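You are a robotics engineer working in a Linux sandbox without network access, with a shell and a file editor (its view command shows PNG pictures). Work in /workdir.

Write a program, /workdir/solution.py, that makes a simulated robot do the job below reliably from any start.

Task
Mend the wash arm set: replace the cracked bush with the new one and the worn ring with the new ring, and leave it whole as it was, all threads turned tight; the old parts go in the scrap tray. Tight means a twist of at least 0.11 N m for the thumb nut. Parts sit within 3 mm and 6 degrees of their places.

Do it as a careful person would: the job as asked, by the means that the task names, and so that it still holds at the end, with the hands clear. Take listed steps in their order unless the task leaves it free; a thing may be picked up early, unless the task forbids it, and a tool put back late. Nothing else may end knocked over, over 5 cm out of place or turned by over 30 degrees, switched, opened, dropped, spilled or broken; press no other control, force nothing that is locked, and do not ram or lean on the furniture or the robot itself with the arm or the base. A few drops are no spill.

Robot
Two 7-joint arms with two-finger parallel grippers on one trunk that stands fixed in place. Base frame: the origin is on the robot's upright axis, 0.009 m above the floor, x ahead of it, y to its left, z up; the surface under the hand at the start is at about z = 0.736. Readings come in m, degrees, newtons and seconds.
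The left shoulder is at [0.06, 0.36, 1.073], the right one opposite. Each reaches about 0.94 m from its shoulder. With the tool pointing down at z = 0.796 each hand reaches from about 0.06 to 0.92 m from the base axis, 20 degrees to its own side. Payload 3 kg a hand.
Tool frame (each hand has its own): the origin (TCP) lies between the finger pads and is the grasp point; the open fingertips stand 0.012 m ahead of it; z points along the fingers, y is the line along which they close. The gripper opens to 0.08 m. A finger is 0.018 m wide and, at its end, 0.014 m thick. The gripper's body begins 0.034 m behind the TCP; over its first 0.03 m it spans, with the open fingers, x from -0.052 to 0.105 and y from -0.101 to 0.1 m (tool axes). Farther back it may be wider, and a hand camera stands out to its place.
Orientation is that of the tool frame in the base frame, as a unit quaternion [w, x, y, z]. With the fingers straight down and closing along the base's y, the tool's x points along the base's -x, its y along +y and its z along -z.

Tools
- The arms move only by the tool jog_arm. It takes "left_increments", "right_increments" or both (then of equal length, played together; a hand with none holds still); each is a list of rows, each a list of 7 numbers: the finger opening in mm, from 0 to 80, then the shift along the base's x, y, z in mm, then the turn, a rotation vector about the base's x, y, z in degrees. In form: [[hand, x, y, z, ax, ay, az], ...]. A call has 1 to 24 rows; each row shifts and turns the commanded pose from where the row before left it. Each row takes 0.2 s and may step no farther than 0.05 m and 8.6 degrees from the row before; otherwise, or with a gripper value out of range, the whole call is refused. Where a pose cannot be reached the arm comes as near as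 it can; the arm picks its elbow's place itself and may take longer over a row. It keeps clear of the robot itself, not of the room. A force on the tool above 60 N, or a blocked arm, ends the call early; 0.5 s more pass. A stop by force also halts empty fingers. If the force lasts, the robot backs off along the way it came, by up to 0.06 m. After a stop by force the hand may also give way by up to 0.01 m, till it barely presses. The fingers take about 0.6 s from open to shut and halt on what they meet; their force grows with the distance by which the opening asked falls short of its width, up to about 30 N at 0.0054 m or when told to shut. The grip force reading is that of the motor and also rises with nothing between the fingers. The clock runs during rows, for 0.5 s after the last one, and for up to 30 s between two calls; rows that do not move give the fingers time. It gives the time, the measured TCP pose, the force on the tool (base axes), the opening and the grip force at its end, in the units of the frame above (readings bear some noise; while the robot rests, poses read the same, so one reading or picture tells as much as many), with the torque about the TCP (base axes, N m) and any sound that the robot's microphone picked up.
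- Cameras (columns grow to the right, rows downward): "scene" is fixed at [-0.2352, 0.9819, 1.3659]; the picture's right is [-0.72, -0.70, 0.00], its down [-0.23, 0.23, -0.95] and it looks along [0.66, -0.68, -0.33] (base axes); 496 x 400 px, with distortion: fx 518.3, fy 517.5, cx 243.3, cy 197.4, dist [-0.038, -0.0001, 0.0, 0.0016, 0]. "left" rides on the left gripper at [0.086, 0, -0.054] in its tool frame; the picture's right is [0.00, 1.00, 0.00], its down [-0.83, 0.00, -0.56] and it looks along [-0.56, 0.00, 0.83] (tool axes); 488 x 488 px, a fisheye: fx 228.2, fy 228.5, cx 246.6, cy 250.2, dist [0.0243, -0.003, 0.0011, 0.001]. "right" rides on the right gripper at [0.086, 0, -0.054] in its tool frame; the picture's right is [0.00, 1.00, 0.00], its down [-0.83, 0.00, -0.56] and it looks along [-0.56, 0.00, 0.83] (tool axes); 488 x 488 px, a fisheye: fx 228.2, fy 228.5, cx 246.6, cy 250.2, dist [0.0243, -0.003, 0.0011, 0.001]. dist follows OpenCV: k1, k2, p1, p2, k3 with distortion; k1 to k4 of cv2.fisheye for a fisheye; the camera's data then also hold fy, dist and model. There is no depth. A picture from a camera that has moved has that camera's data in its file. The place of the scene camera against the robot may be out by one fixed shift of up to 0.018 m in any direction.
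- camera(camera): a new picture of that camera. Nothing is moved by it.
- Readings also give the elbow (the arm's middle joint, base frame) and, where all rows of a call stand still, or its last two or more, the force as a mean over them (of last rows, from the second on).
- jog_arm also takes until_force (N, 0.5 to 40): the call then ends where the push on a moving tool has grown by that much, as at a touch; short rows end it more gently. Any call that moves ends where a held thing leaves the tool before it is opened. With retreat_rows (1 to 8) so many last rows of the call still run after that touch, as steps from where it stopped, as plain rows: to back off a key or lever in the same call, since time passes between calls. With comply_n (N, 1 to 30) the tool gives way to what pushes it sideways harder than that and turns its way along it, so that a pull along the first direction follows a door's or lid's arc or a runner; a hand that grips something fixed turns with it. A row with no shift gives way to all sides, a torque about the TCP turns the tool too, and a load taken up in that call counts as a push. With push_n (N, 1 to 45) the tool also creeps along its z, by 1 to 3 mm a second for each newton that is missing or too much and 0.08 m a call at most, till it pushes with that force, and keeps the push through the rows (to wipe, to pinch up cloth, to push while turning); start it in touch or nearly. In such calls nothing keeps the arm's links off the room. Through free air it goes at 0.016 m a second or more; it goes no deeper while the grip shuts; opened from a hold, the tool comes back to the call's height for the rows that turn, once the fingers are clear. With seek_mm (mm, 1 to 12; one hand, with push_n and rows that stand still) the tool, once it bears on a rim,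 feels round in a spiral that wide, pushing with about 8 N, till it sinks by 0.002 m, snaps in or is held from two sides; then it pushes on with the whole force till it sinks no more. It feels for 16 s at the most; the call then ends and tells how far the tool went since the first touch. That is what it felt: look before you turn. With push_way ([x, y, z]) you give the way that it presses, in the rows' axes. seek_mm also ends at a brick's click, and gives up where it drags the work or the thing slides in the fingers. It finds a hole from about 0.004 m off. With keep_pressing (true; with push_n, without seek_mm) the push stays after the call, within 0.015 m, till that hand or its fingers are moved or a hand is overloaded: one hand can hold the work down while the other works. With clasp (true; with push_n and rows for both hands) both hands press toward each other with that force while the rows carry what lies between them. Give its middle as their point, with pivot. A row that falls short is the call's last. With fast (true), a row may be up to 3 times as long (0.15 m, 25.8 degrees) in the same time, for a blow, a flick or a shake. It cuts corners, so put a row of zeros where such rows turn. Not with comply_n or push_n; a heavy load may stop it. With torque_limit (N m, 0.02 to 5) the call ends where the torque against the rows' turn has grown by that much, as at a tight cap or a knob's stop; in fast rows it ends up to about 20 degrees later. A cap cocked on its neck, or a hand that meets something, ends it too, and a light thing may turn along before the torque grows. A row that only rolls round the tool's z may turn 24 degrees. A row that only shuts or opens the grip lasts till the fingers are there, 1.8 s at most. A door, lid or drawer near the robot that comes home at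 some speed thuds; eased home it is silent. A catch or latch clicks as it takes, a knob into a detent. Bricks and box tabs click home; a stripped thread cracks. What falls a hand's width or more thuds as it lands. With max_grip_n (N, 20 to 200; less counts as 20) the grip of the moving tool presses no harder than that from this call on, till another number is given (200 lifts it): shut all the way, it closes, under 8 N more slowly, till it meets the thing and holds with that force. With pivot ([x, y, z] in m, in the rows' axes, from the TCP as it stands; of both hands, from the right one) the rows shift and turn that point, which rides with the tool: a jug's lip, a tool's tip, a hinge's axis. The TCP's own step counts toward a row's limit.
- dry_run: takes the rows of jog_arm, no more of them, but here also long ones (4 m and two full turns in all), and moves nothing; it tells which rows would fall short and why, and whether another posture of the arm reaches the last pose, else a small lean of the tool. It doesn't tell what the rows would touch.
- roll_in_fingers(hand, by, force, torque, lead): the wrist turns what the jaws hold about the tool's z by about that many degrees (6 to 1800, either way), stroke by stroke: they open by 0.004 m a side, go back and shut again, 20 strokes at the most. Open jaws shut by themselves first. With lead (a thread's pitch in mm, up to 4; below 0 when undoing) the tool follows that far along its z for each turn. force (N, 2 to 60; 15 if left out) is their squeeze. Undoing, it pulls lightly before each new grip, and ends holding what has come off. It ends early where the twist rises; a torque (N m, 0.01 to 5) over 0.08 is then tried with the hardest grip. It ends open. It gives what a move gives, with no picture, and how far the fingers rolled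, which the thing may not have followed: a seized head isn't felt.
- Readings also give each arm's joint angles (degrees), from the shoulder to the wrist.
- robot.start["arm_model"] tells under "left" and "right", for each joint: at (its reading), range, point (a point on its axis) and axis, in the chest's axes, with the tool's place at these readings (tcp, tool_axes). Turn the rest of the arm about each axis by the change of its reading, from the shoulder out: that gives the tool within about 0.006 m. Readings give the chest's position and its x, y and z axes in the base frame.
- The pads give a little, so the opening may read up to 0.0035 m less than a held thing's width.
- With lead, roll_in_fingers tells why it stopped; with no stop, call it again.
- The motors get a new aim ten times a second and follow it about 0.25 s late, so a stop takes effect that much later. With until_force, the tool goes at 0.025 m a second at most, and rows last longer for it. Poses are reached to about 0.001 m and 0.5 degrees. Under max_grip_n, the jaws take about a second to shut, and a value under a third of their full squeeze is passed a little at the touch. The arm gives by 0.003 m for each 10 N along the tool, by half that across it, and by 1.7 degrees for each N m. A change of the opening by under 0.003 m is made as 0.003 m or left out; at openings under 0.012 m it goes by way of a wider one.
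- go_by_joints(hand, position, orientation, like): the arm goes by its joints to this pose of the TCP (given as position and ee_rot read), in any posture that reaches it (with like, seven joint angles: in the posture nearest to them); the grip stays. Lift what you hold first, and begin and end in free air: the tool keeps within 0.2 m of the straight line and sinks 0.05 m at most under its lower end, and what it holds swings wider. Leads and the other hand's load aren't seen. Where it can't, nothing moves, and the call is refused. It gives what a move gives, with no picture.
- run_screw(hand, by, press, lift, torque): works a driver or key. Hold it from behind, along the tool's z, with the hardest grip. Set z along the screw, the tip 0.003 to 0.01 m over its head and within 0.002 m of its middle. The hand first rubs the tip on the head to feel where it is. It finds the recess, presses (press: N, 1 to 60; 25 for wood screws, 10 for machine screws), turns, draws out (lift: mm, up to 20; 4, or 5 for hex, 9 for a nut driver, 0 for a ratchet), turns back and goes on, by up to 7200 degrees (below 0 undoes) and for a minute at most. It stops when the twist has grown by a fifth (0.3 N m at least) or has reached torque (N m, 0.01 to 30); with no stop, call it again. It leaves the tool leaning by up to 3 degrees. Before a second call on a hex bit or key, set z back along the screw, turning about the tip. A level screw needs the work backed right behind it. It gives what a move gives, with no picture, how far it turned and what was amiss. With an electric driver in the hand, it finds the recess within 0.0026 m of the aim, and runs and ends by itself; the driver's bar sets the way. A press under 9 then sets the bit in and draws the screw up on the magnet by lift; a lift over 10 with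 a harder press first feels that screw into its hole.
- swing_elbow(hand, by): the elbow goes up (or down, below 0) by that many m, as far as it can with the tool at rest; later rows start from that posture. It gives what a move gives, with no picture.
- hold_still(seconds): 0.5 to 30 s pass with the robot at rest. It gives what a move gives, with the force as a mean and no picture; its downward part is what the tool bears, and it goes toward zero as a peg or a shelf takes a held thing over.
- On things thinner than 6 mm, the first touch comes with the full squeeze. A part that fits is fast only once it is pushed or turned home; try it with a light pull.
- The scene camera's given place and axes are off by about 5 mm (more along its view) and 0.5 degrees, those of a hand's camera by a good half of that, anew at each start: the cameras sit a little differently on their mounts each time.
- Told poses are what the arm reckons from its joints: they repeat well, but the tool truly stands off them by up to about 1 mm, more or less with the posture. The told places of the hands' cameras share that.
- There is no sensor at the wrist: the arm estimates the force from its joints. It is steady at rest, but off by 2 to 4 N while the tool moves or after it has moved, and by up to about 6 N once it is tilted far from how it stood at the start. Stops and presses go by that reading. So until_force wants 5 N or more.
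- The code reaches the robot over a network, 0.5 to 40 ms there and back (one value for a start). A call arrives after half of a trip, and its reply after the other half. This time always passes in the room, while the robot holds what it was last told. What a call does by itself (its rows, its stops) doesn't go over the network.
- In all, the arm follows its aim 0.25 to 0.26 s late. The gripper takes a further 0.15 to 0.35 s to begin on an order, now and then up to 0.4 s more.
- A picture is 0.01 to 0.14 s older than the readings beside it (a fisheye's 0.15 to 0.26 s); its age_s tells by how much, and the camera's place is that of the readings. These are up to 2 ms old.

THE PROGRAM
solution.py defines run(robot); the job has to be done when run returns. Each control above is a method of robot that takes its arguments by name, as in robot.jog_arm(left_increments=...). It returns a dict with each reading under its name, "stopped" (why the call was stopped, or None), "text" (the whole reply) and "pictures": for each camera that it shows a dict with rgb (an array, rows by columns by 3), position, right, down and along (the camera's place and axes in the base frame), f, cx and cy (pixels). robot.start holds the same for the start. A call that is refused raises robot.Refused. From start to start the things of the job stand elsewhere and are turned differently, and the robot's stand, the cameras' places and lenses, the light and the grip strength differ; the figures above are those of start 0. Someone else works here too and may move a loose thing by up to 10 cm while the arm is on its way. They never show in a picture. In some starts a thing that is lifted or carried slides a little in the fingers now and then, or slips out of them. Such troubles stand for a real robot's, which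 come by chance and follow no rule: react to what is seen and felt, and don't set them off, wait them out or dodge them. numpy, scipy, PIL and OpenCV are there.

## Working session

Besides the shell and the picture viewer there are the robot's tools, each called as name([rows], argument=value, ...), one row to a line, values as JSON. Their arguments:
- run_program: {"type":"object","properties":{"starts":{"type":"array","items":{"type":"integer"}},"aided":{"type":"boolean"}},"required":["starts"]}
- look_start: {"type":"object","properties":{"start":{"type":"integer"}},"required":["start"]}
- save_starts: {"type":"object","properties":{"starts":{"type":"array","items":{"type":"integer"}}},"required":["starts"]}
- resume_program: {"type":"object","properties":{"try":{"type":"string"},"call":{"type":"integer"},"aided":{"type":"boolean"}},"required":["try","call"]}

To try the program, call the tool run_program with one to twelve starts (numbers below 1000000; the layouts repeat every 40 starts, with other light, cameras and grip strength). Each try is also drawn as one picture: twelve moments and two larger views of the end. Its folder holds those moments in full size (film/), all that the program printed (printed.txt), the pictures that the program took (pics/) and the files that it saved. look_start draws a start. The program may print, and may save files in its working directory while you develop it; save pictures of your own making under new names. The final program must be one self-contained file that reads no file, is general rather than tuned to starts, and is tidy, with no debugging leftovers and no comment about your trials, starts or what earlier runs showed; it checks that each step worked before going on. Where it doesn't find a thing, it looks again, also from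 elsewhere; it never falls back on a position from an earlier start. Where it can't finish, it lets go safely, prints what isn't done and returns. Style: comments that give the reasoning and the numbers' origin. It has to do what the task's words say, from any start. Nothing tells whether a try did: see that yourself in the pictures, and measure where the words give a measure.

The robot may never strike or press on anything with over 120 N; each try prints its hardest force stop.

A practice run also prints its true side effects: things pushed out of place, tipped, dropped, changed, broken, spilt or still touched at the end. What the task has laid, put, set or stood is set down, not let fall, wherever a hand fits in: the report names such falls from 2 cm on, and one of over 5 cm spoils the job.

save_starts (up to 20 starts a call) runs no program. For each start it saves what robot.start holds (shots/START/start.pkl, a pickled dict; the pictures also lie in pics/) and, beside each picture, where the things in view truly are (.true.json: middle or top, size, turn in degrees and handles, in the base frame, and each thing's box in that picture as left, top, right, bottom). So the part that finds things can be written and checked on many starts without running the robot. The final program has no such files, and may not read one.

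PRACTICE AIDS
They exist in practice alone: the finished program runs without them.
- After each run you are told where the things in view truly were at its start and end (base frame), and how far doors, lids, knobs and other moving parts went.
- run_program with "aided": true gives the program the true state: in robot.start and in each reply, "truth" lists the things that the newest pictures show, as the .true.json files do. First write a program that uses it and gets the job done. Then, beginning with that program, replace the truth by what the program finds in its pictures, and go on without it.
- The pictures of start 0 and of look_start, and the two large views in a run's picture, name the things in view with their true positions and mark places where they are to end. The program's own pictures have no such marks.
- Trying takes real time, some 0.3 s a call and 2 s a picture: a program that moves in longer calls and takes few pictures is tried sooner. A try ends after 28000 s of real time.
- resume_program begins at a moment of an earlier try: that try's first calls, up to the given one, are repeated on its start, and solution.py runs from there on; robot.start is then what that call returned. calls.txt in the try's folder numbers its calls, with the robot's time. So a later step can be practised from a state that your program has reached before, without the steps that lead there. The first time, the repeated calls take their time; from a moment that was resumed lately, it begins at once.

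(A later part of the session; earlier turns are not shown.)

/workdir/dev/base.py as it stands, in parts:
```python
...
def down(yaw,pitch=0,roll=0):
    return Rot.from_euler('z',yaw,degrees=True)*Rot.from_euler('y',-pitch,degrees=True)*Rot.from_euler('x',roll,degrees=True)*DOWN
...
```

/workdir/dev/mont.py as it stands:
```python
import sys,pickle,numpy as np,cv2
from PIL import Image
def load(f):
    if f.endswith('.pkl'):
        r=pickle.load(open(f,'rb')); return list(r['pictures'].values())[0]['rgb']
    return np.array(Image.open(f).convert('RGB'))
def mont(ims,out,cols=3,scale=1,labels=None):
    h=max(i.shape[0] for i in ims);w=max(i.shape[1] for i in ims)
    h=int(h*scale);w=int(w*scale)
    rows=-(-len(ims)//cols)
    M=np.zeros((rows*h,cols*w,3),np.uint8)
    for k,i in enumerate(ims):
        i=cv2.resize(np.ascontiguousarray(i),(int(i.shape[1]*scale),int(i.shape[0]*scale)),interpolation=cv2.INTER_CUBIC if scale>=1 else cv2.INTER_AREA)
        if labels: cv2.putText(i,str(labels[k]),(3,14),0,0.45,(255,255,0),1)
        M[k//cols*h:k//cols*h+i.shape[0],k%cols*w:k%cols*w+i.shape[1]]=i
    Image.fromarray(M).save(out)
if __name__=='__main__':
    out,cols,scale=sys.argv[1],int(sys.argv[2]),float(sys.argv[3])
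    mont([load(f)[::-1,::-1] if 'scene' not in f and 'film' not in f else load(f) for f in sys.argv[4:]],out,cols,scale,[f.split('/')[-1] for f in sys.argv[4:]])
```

run_program(starts=[0], aided=true)

```text
start 0: the program ran to its end; ended at 40 s after 36 calls; force stops 0; side effects: none; picture: runs/004_start0/film.png
truly, at the start (base frame, m): new bush middle [0.572, 0.203, 0.75], turned 152.0 degrees; grey wash arm middle [0.771, 0.03, 0.812], turned -78.0 degrees; new ring middle [0.453, 0.095, 0.743], turned 96.0 degrees; steel rinse arm middle [0.771, 0.03, 0.851], turned -78.0 degrees; thumb nut middle [0.771, 0.03, 0.872], turned -78.0 degrees; cracked bush middle [0.771, 0.03, 0.79], turned -78.0 degrees; worn ring middle [0.771, 0.03, 0.833], turned -78.0 degrees; scrap tray top [0.734, -0.295, 0.746], turned -78.0 degrees; service stand middle [0.771, 0.03, 0.809], turned -78.0 degrees; green kit board middle [0.742, 0.024, 0.739], turned -78.0 degrees; scrap tray middle [0.734, -0.295, 0.757], turned -78.0 degrees
truly, at the end (base frame, m): new bush middle [0.572, 0.203, 0.75], turned 152.0 degrees; grey wash arm middle [0.771, 0.03, 0.812], turned -78.0 degrees; new ring middle [0.453, 0.095, 0.743], turned 96.0 degrees; steel rinse arm middle [0.771, 0.03, 0.851], turned -78.0 degrees; thumb nut middle [0.771, 0.03, 0.872], turned -78.0 degrees; cracked bush middle [0.771, 0.03, 0.79], turned -78.0 degrees; worn ring middle [0.771, 0.03, 0.833], turned -78.0 degrees; scrap tray top [0.734, -0.295, 0.746], turned -78.0 degrees; green kit board middle [0.742, 0.024, 0.739], turned -78.0 degrees; service stand middle [0.771, 0.03, 0.809], turned -78.0 degrees; scrap tray middle [0.734, -0.295, 0.757], turned -78.0 degrees
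[17.4, 5.1, 18.0, 126.8, -2.1, 48.4, -8.3] stop None {"left joints allow a turn about the tool's z of": [200.0, -120.0]}
L t 9.6 p [0.5007, 0.0504, 0.9796] rot [-90.    0.1  -0.1] F [-0.9, -0.6, 0.7] M [0.02, -0.14, 0.02] op 0.0799 0.1 J [15.3, 5.3, 20.0, 126.7, -2.4, 48.5, -53.2] stop None {"left joints allow a turn about the tool's z of": [150.0, -170.0]}
L t 11.3 p [0.5004, 0.0497, 0.9805] rot [-1.352e+02  1.000e-01 -2.000e-01] F [-1.1, 0.1, 1.3] M [0.02, -0.03, -0.18] op 0.0799 0.1 J [13.3, 5.3, 22.1, 126.6, -2.9, 48.7, -97.9] stop None {"left joints allow a turn about the tool's z of": [110.0, -210.0]}
L t 13.1 p [0.4998, 0.0505, 0.9798] rot [-1.799e+02 -1.000e-01  3.000e-01] F [-0.6, 0.5, -1.8] M [0.03, 0.02, -0.16] op 0.0799 0.2 J [11.1, 5.2, 24.2, 127.1, -2.5, 48.2, -143.0] stop None {"left joints allow a turn about the tool's z of": [60.0, -260.0]}
 t 27.6 p [0.5004, 0.0008, 0.9998] rot [70.   0.2 -0.3] F [-0.5, 0.5, 0.2] M [-0.08, 0.01, 0.03] op 0.0 22.9 J [25.3, 8.0, 14.2, 119.8, -2.3, 52.2, 110.8] stop None {"left joints allow a turn about the tool's z of": [320.0, -10.0]}
 t 29.8 p [0.5005, 0.0008, 0.9998] rot [70.   0.2 -0.3] F [-0.6, 0.6, 0.2] M [-0.09, 0.0, 0.03] op 0.02 0.2 J [25.3, 8.0, 14.2, 119.8, -2.3, 52.2, 110.8] stop None {"left joints allow a turn about the tool's z of": [320.0, -10.0]}
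 t 31.9 p [0.5005, 0.0008, 0.9998] rot [70.   0.2 -0.3] F [-0.7, 0.6, -0.1] M [-0.08, 0.0, 0.02] op 0.03 0.0 J [25.3, 8.0, 14.2, 119.8, -2.3, 52.2, 110.8] stop None {"left joints allow a turn about the tool's z of": [320.0, -10.0]}
 t 33.8 p [0.5005, 0.0008, 0.9998] rot [70.   0.2 -0.3] F [-0.6, 0.5, 0.0] M [-0.07, 0.01, 0.03] op 0.0359 0.0 J [25.3, 8.0, 14.2, 119.8, -2.3, 52.2, 110.8] stop None {"left joints allow a turn about the tool's z of": [320.0, -10.0]}
 t 35.9 p [0.5004, 0.0008, 0.9998] rot [70.   0.2 -0.3] F [-0.6, 0.4, 0.2] M [-0.07, 0.0, 0.03] op 0.0422 0.0 J [25.3, 8.0, 14.2, 119.8, -2.3, 52.2, 110.8] stop None {"left joints allow a turn about the tool's z of": [320.0, -10.0]}
 t 37.8 p [0.5005, 0.0008, 0.9998] rot [70.   0.2 -0.3] F [-0.9, 0.4, 0.0] M [-0.07, -0.03, 0.03] op 0.05 0.0 J [25.3, 8.0, 14.2, 119.8, -2.3, 52.2, 110.8] stop None {"left joints allow a turn about the tool's z of": [320.0, -10.0]}
 t 40.0 p [0.5005, 0.0008, 0.9998] rot [70.   0.2 -0.3] F [-0.8, 0.5, 0.1] M [-0.08, -0.02, 0.03] op 0.0799 0.1 J [25.3, 8.0, 14.2, 119.8, -2.3, 52.2, 110.8] stop None {"left joints allow a turn about the tool's z of": [320.0, -10.0]}
```

```bash
cd /workdir/runs/004_start0; python3 ../../dev/mont.py /workdir/pics/a.png 3 1.2 g{0,1,2,3,4,5,6,7,8}.pkl
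```

```text
(no output)
```

View /workdir/pics/a.png

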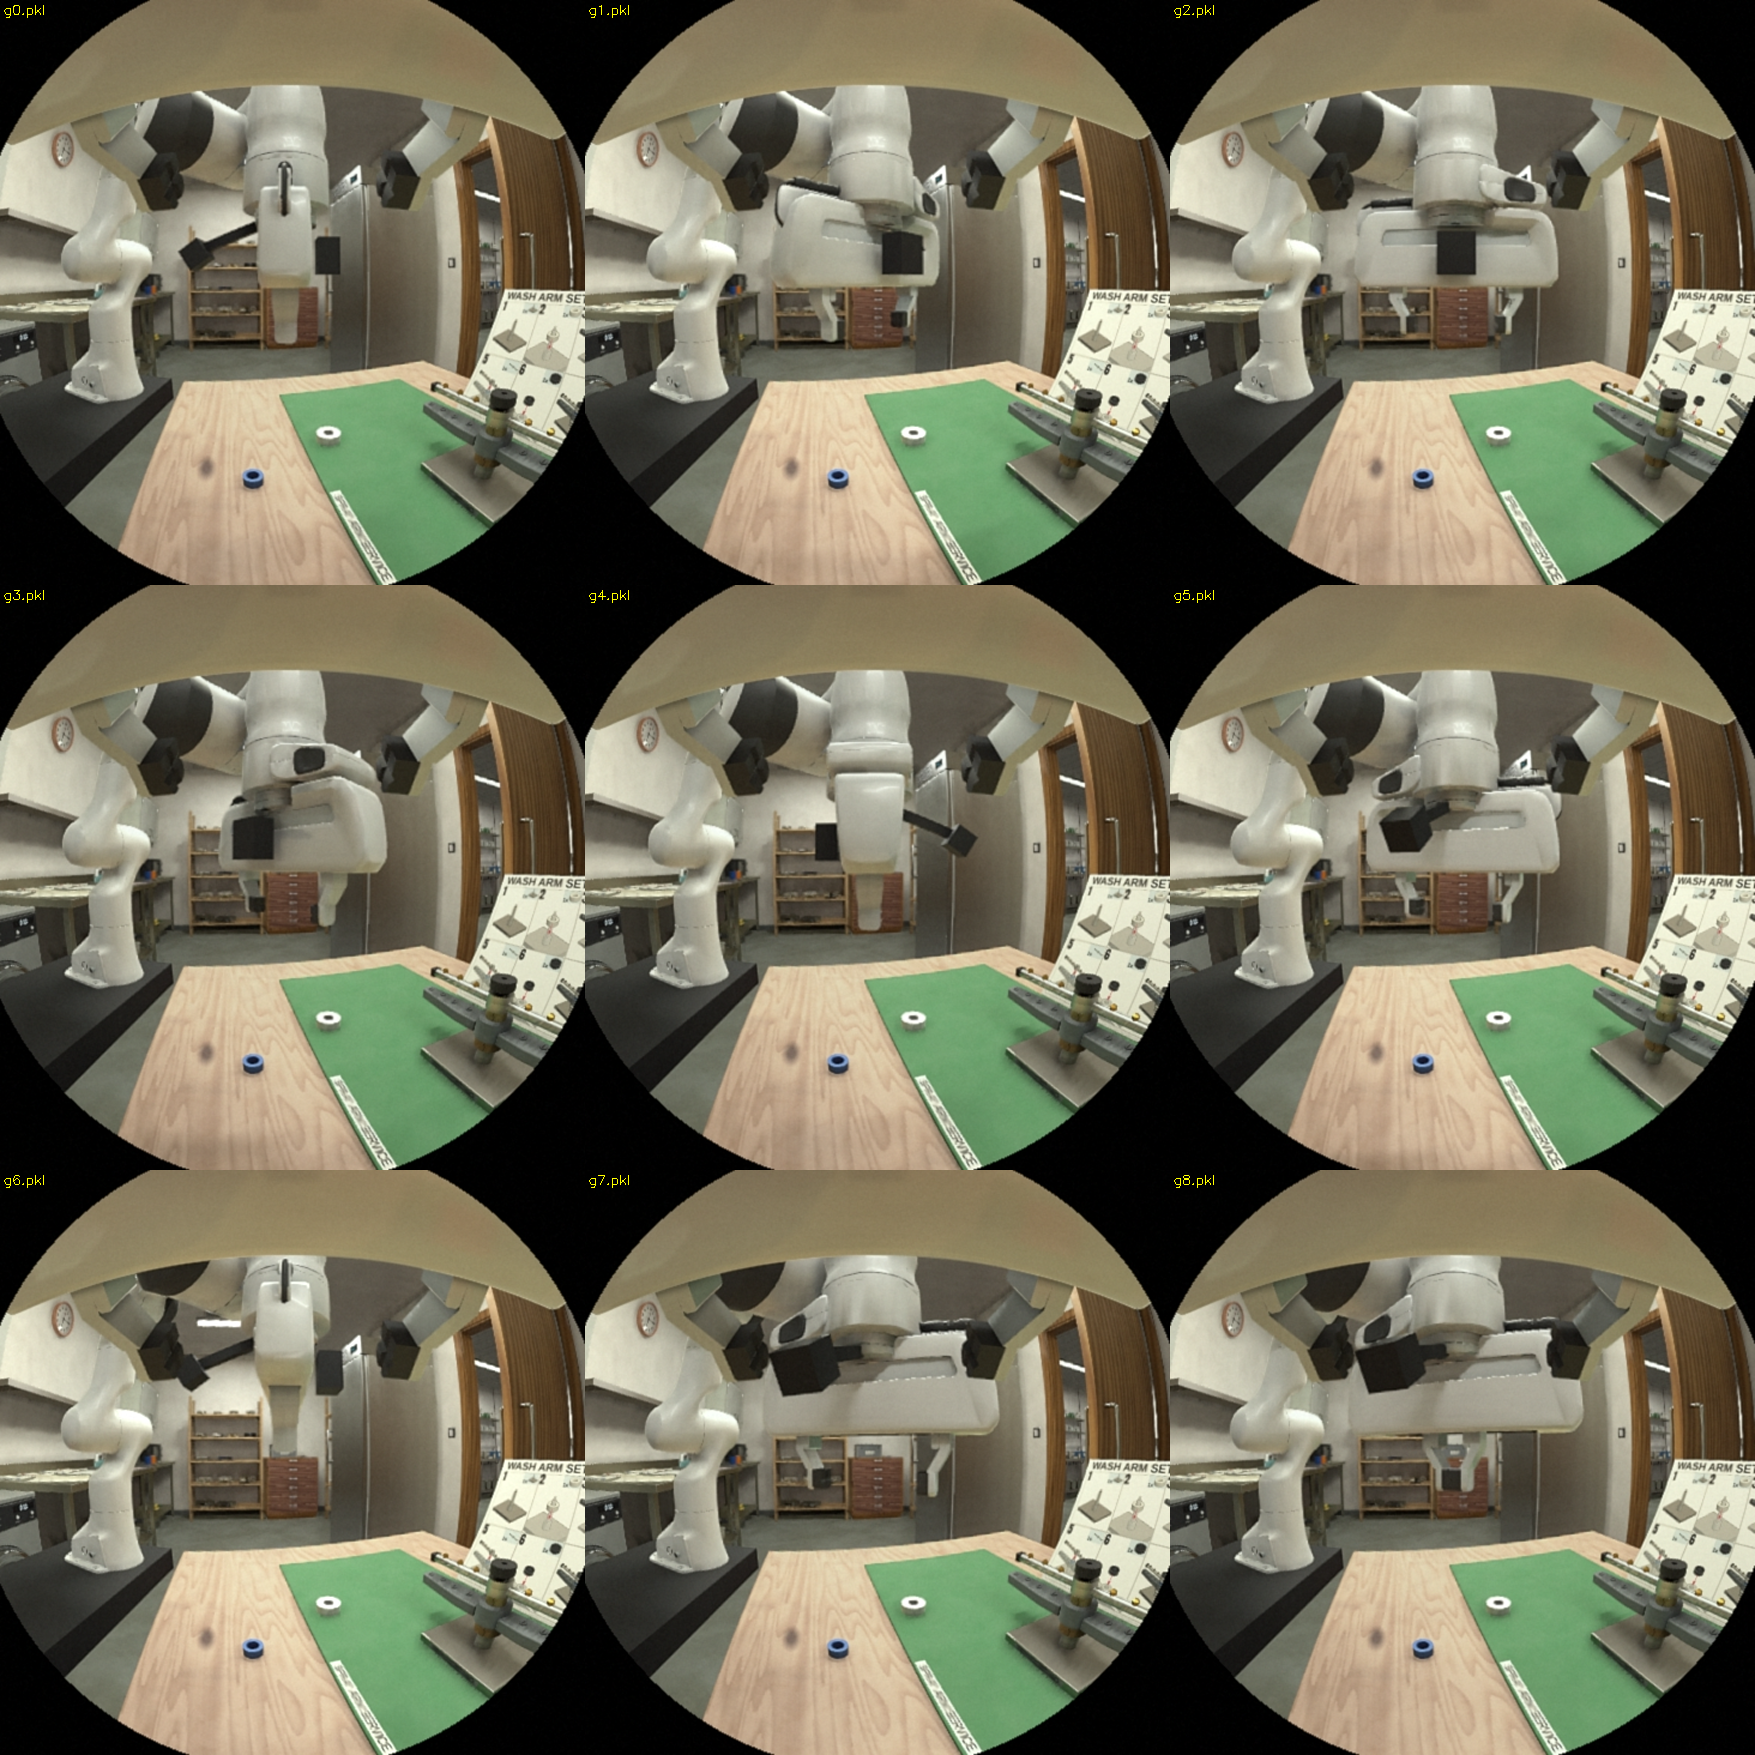

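```bash
cd /workdir; cat > dev/geo.py <<'E'
import numpy as np,pickle,cv2
from PIL import Image
from scipy.spatial.transform import Rotation as Rot
def quat_R(q): return Rot.from_quat([q[1],q[2],q[3],q[0]])
def ld(f):
    r=pickle.load(open(f,'rb')); return r,list(r['pictures'].values())[0]
def proj(c,P):
    d=np.asarray(P)-c['position']; x=d@c['right'];y=d@c['down'];z=d@c['along']
    r=np.hypot(x,y)+1e-12; t=np.arctan2(r,z);k=c['dist'];t2=t*t
    td=t*(1+t2*(k[0]+t2*(k[1]+t2*(k[2]+t2*k[3]))))
    return np.stack([c['cx']+c['f']*td*x/r,c['cy']+c['fy']*td*y/r],-1)
def ortho(c,o,u,v,ur,vr,res=0.25,grid=10):
    # u to the right, v up; mm
    U,V=np.meshgrid(np.arange(ur[0],ur[1],res),np.arange(vr[1],vr[0],-res))
    P=np.asarray(o)+U[...,None]*np.asarray(u)/1000+V[...,None]*np.asarray(v)/1000
    m=proj(c,P).astype(np.float32)
    im=cv2.remap(c['rgb'],m[...,0],m[...,1],cv2.INTER_CUBIC)
    if grid:
        ov=im.copy()
        for a in range(int(np.ceil(ur[0]/grid))*grid,int(ur[1]),grid):
            x=int(round((a-ur[0])/res)); cv2.line(ov,(x,0),(x,9999),(255,0,0) if a==0 else (0,255,255),1)
        for a in range(int(np.ceil(vr[0]/grid))*grid,int(vr[1]),grid):
            y=int(round((vr[1]-a)/res)); cv2.line(ov,(0,y),(9999,y),(255,0,0) if a==0 else (0,255,255),1)
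        im=cv2.addWeighted(im,0.72,ov,0.28,0)
        for a in range(int(np.ceil(ur[0]/grid))*grid,int(ur[1]),grid):
            cv2.putText(im,str(a),(int((a-ur[0])/res)+1,10),0,0.33,(255,255,0),1)
        for a in range(int(np.ceil(vr[0]/grid))*grid,int(vr[1]),grid):
            cv2.putText(im,str(a),(1,int((vr[1]-a)/res)-1),0,0.33,(255,255,0),1)
    return im
E
cd dev; python3 -c "
from geo import *;from mont import mont
ims=[]
for g,ax in (('g0',0),('g4',0),('g2',1),('g6',0)):
    r,c=ld(f'../runs/004_start0/{g}.pkl'); R=quat_R(r['left_ee_rot']).as_matrix()
    ims.append(ortho(c,r['left_position'],R[:,ax],-R[:,2],(-120,120),(-30,170),0.27))
mont(ims,'../pics/a.png',2)
ims=[]
a=np.radians(12);f=np.array([np.cos(a),np.sin(a),0]);l=np.array([-f[1],f[0],0]);z=np.array([0,0,1.])
o=np.array([0.771,0.030,0.742])
r,c=ld('../runs/003_start0/v7.pkl'); ims.append(ortho(c,o,-l,z,(-160,160),(-10,150),0.2))
r,c=ld('../runs/003_start0/v1.pkl'); ims.append(ortho(c,o+0.109*z,-l,f,(-160,160),(-70,70),0.2))
mont(ims,'../pics/b.png',1)
"
```

```text
Traceback (most recent call last):
  File "<string>", line 5, in <module>
    r,c=ld(f'../runs/004_start0/{g}.pkl'); R=quat_R(r['left_ee_rot']).as_matrix()
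                                                    ~^^^^^^^^^^^^^^^
KeyError: 'left_ee_rot'
```

View /workdir/pics/a.png

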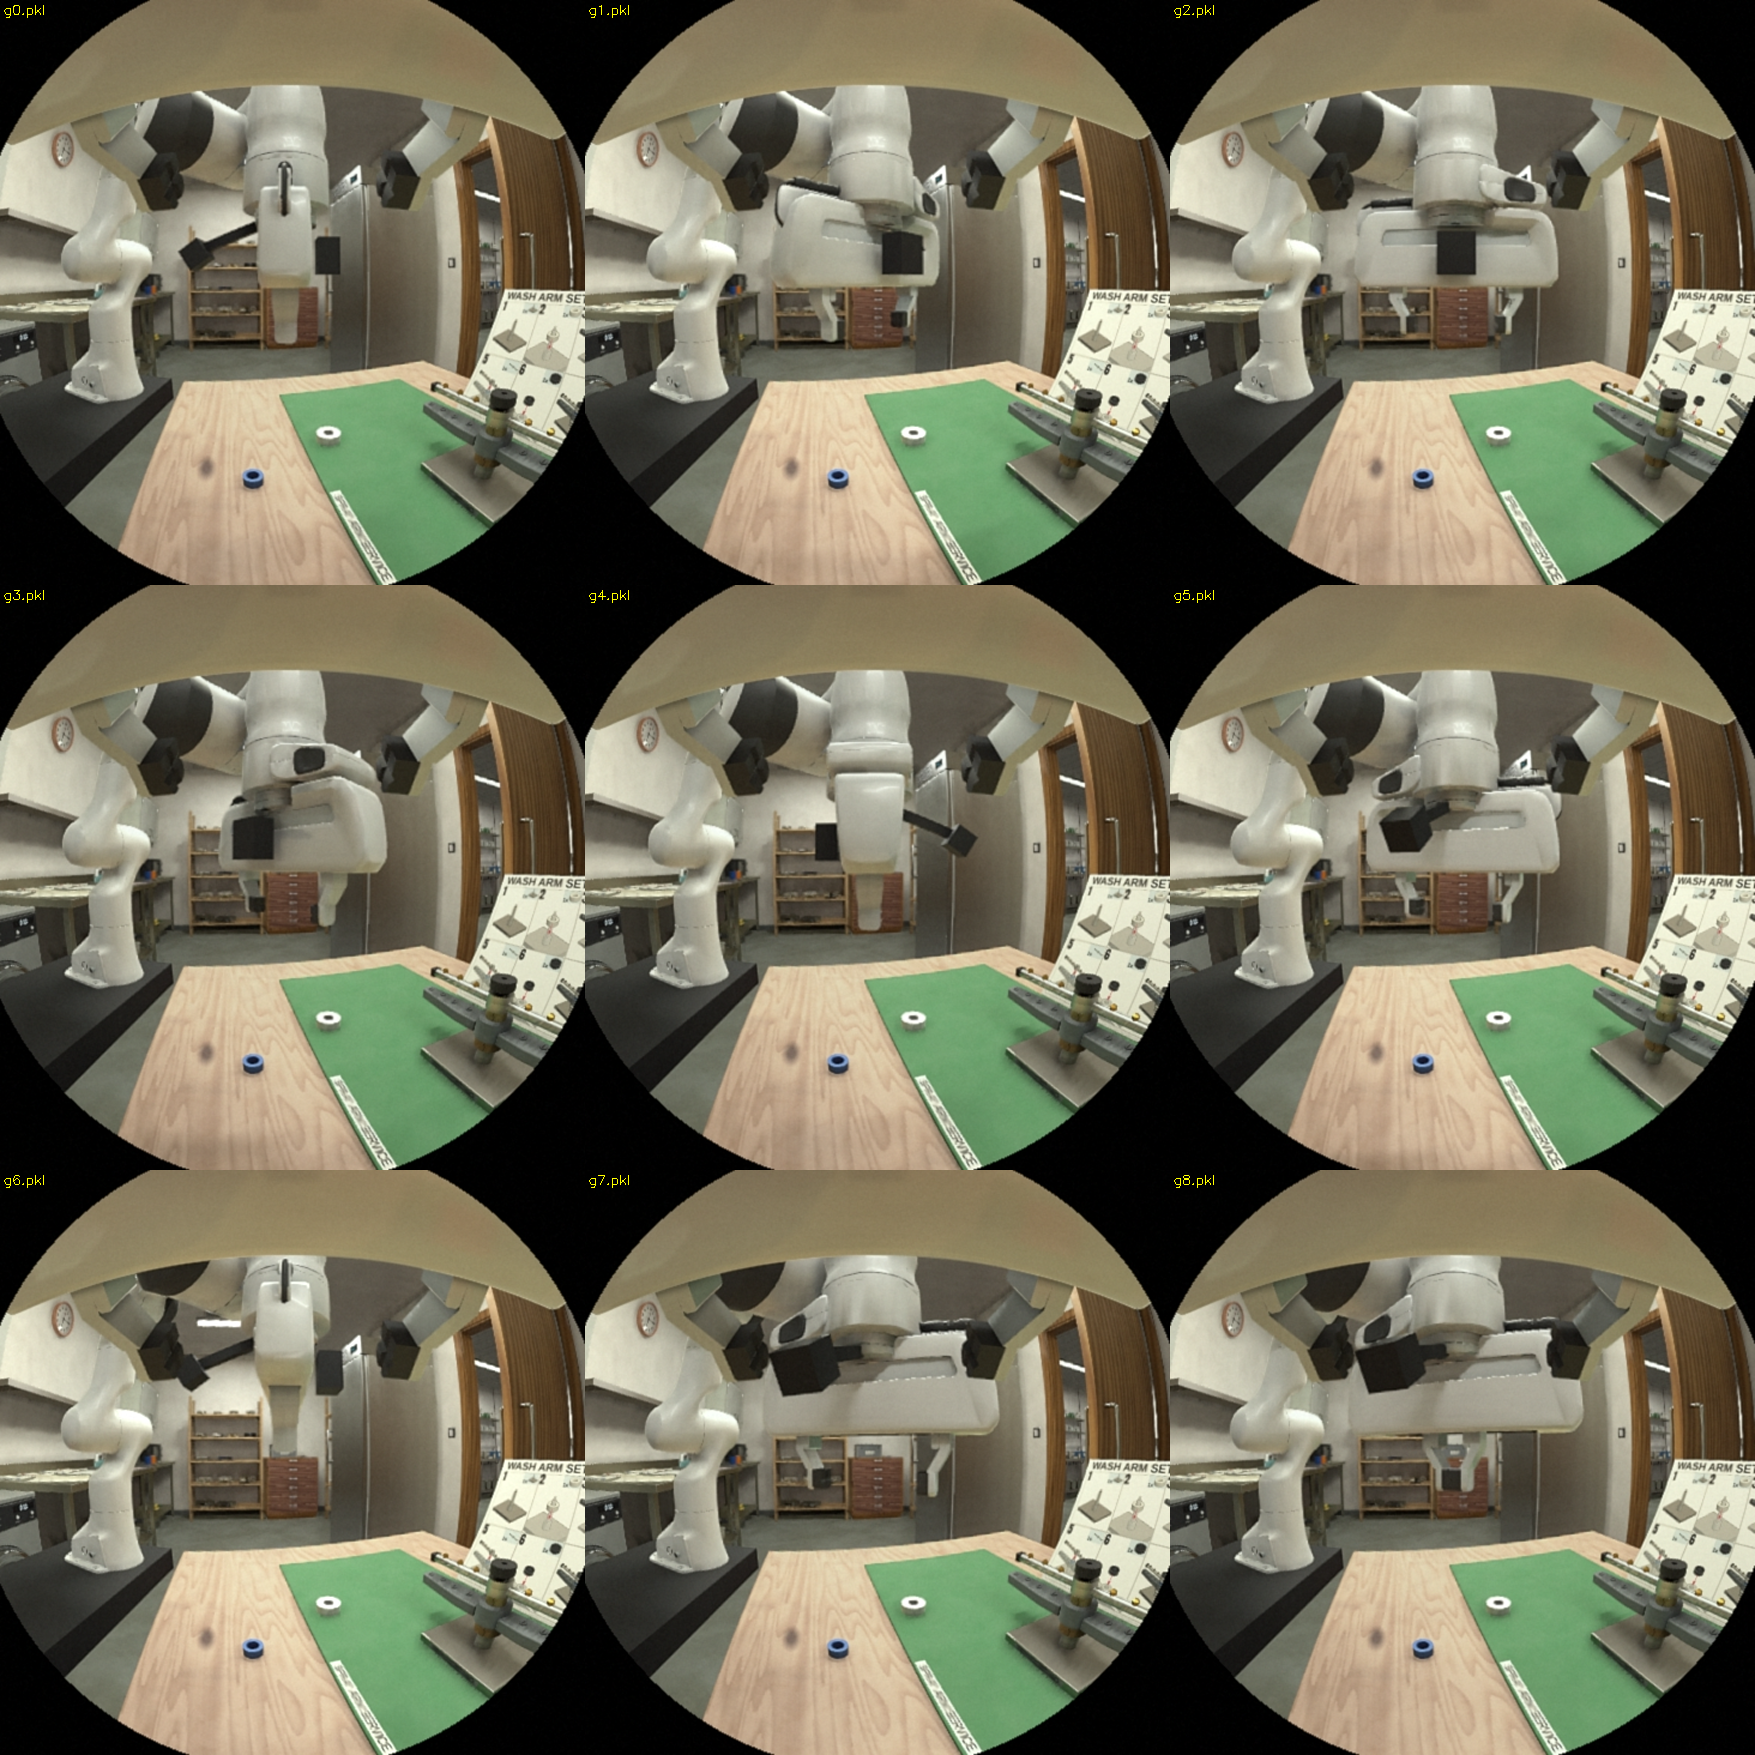

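View /workdir/pics/b.png

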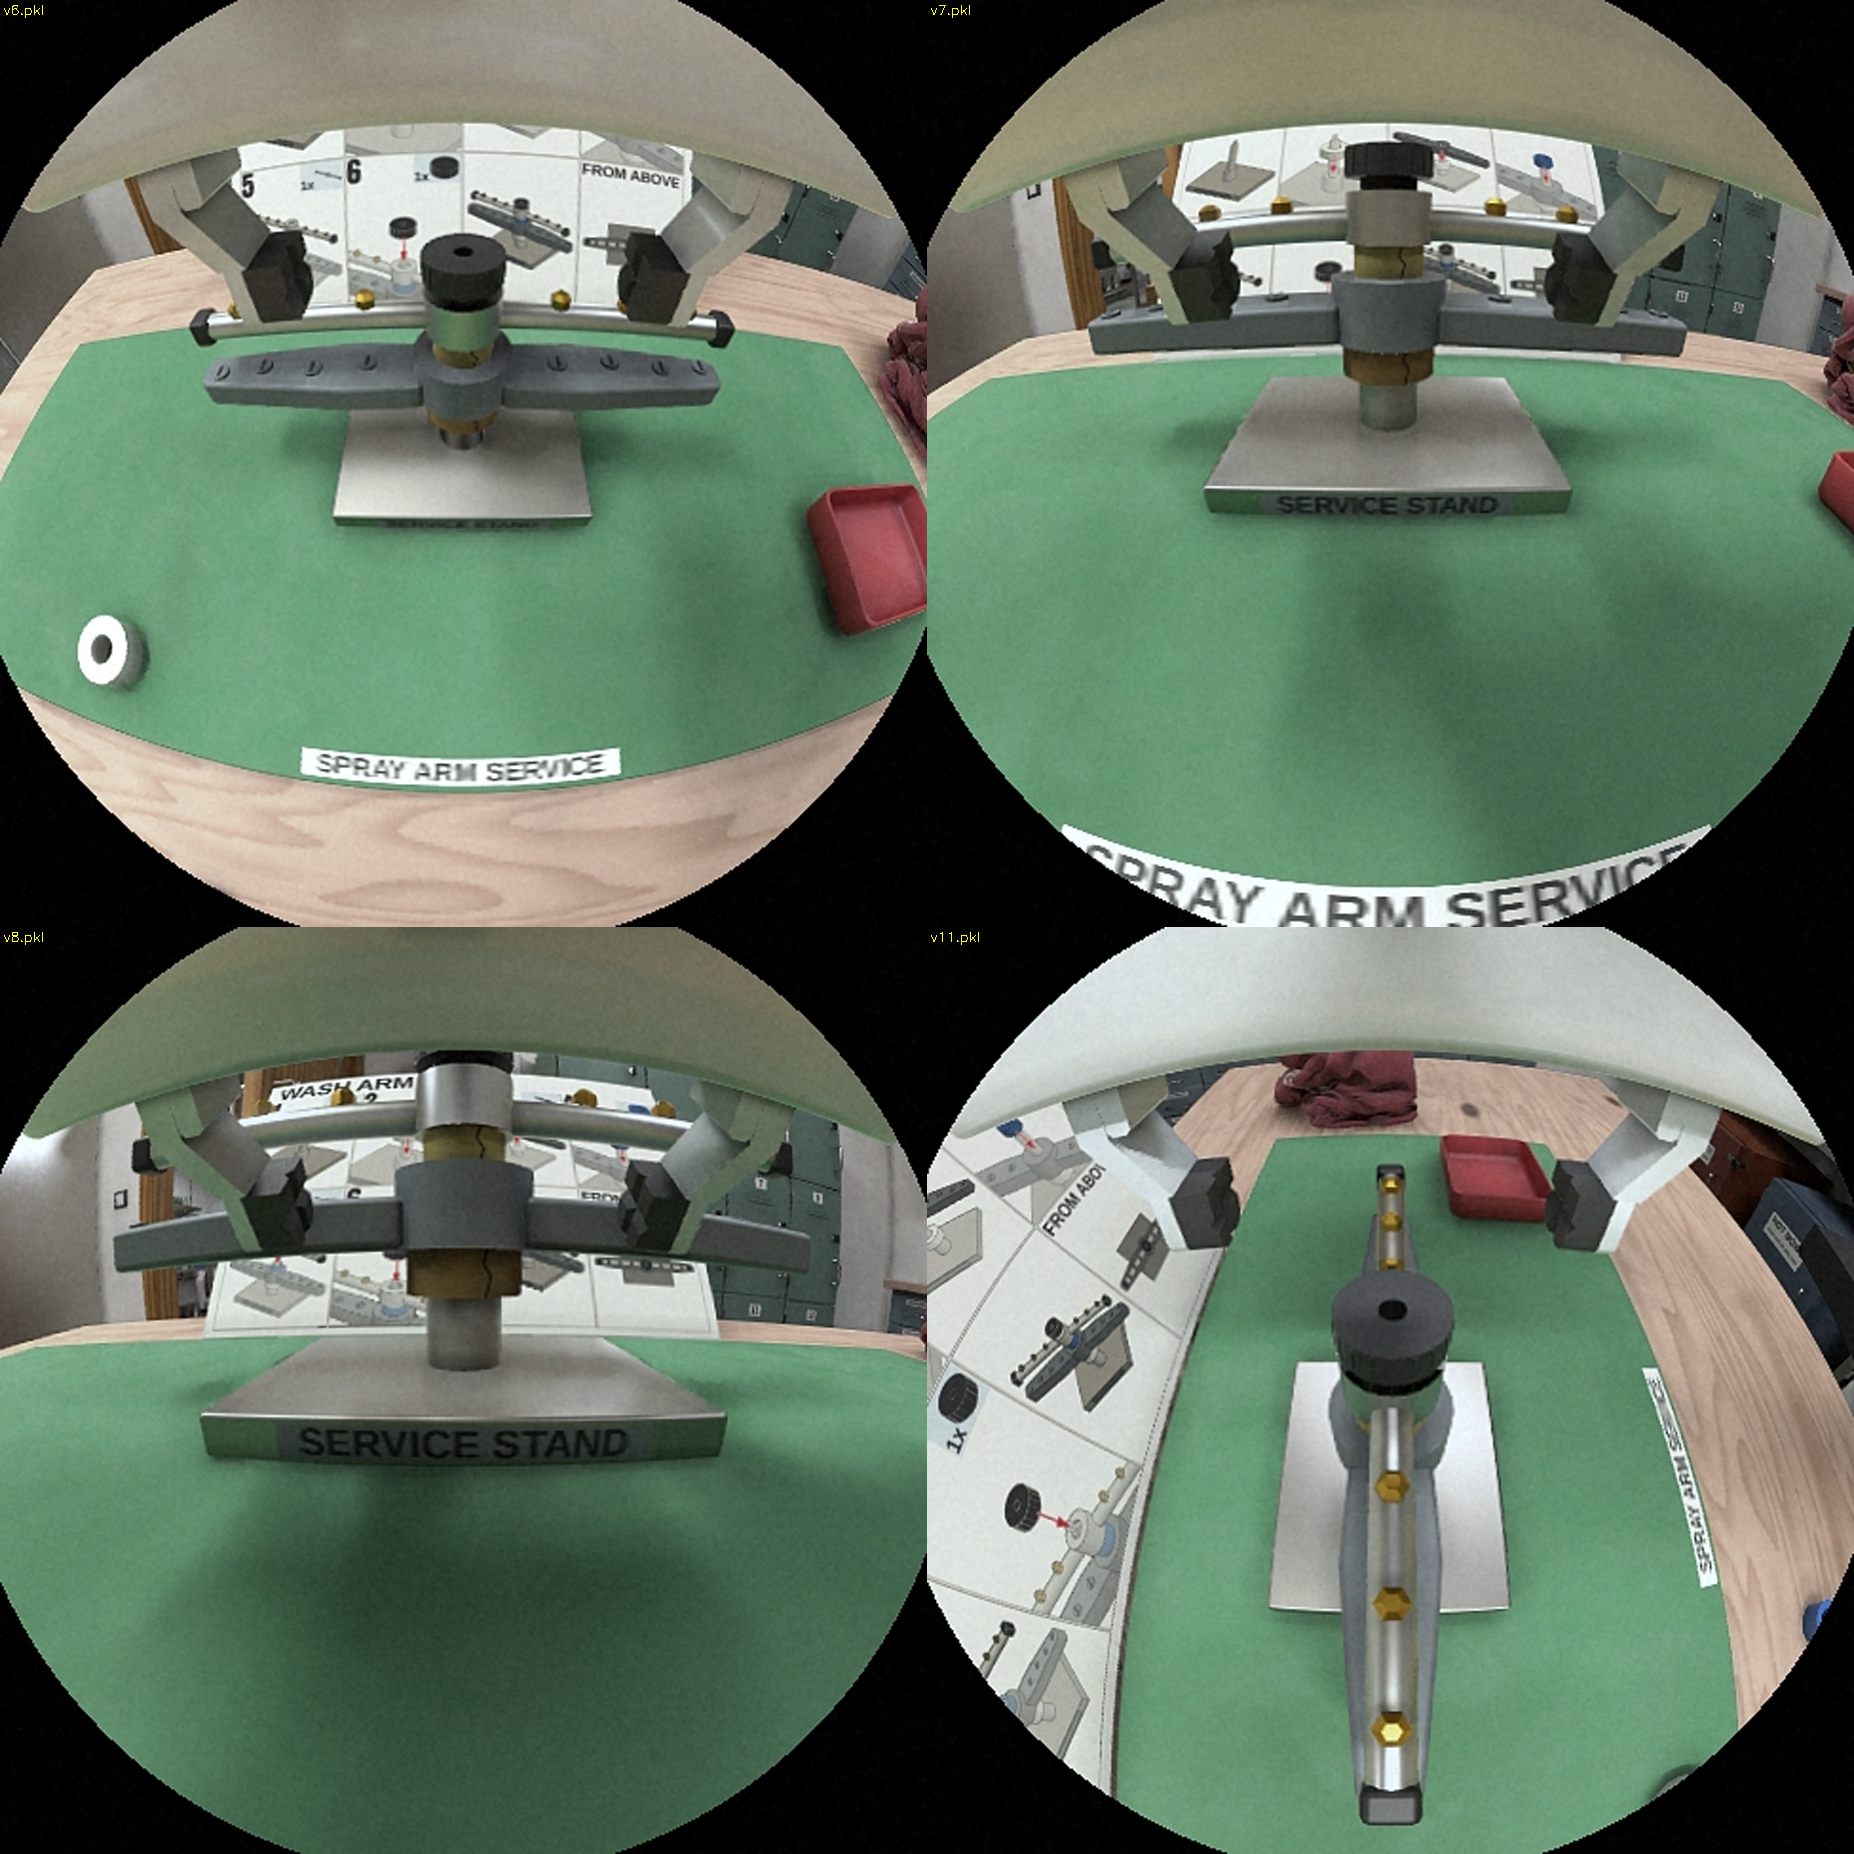

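```bash
cd /workdir/dev; python3 -c "
from geo import *;from mont import mont
from base import down
ims=[]
for g,ax,p,y in (('g0',0,[.5,.05,.98],0),('g4',0,[.5,.05,.98],-180),('g2',1,[.5,.05,.98],-90),('g6',0,[.5,.03,1.03],0)):
    r,c=ld(f'../runs/004_start0/{g}.pkl'); R=down(y).as_matrix()
    ims.append(ortho(c,p,R[:,ax],-R[:,2],(-120,120),(-30,150),0.33))
print({k:v for k,v in r.items() if k not in('pictures','truth')})
mont(ims,'../pics/a.png',2)
ims=[]
a=np.radians(12);f=np.array([np.cos(a),np.sin(a),0]);l=np.array([-f[1],f[0],0]);z=np.array([0,0,1.])
o=np.array([0.771,0.030,0.742])
r,c=ld('../runs/003_start0/v7.pkl'); ims.append(ortho(c,o,-l,z,(-160,160),(-10,150),0.22))
r,c=ld('../runs/003_start0/v1.pkl'); ims.append(ortho(c,o+0.109*z,-l,f,(-160,160),(-50,40),0.22))
Image.fromarray(np.vstack(ims)).save('../pics/b.png')
" && echo ok
```

```text
{'stopped': None, 'text': 'taken', 'taken': ''}
ok
```

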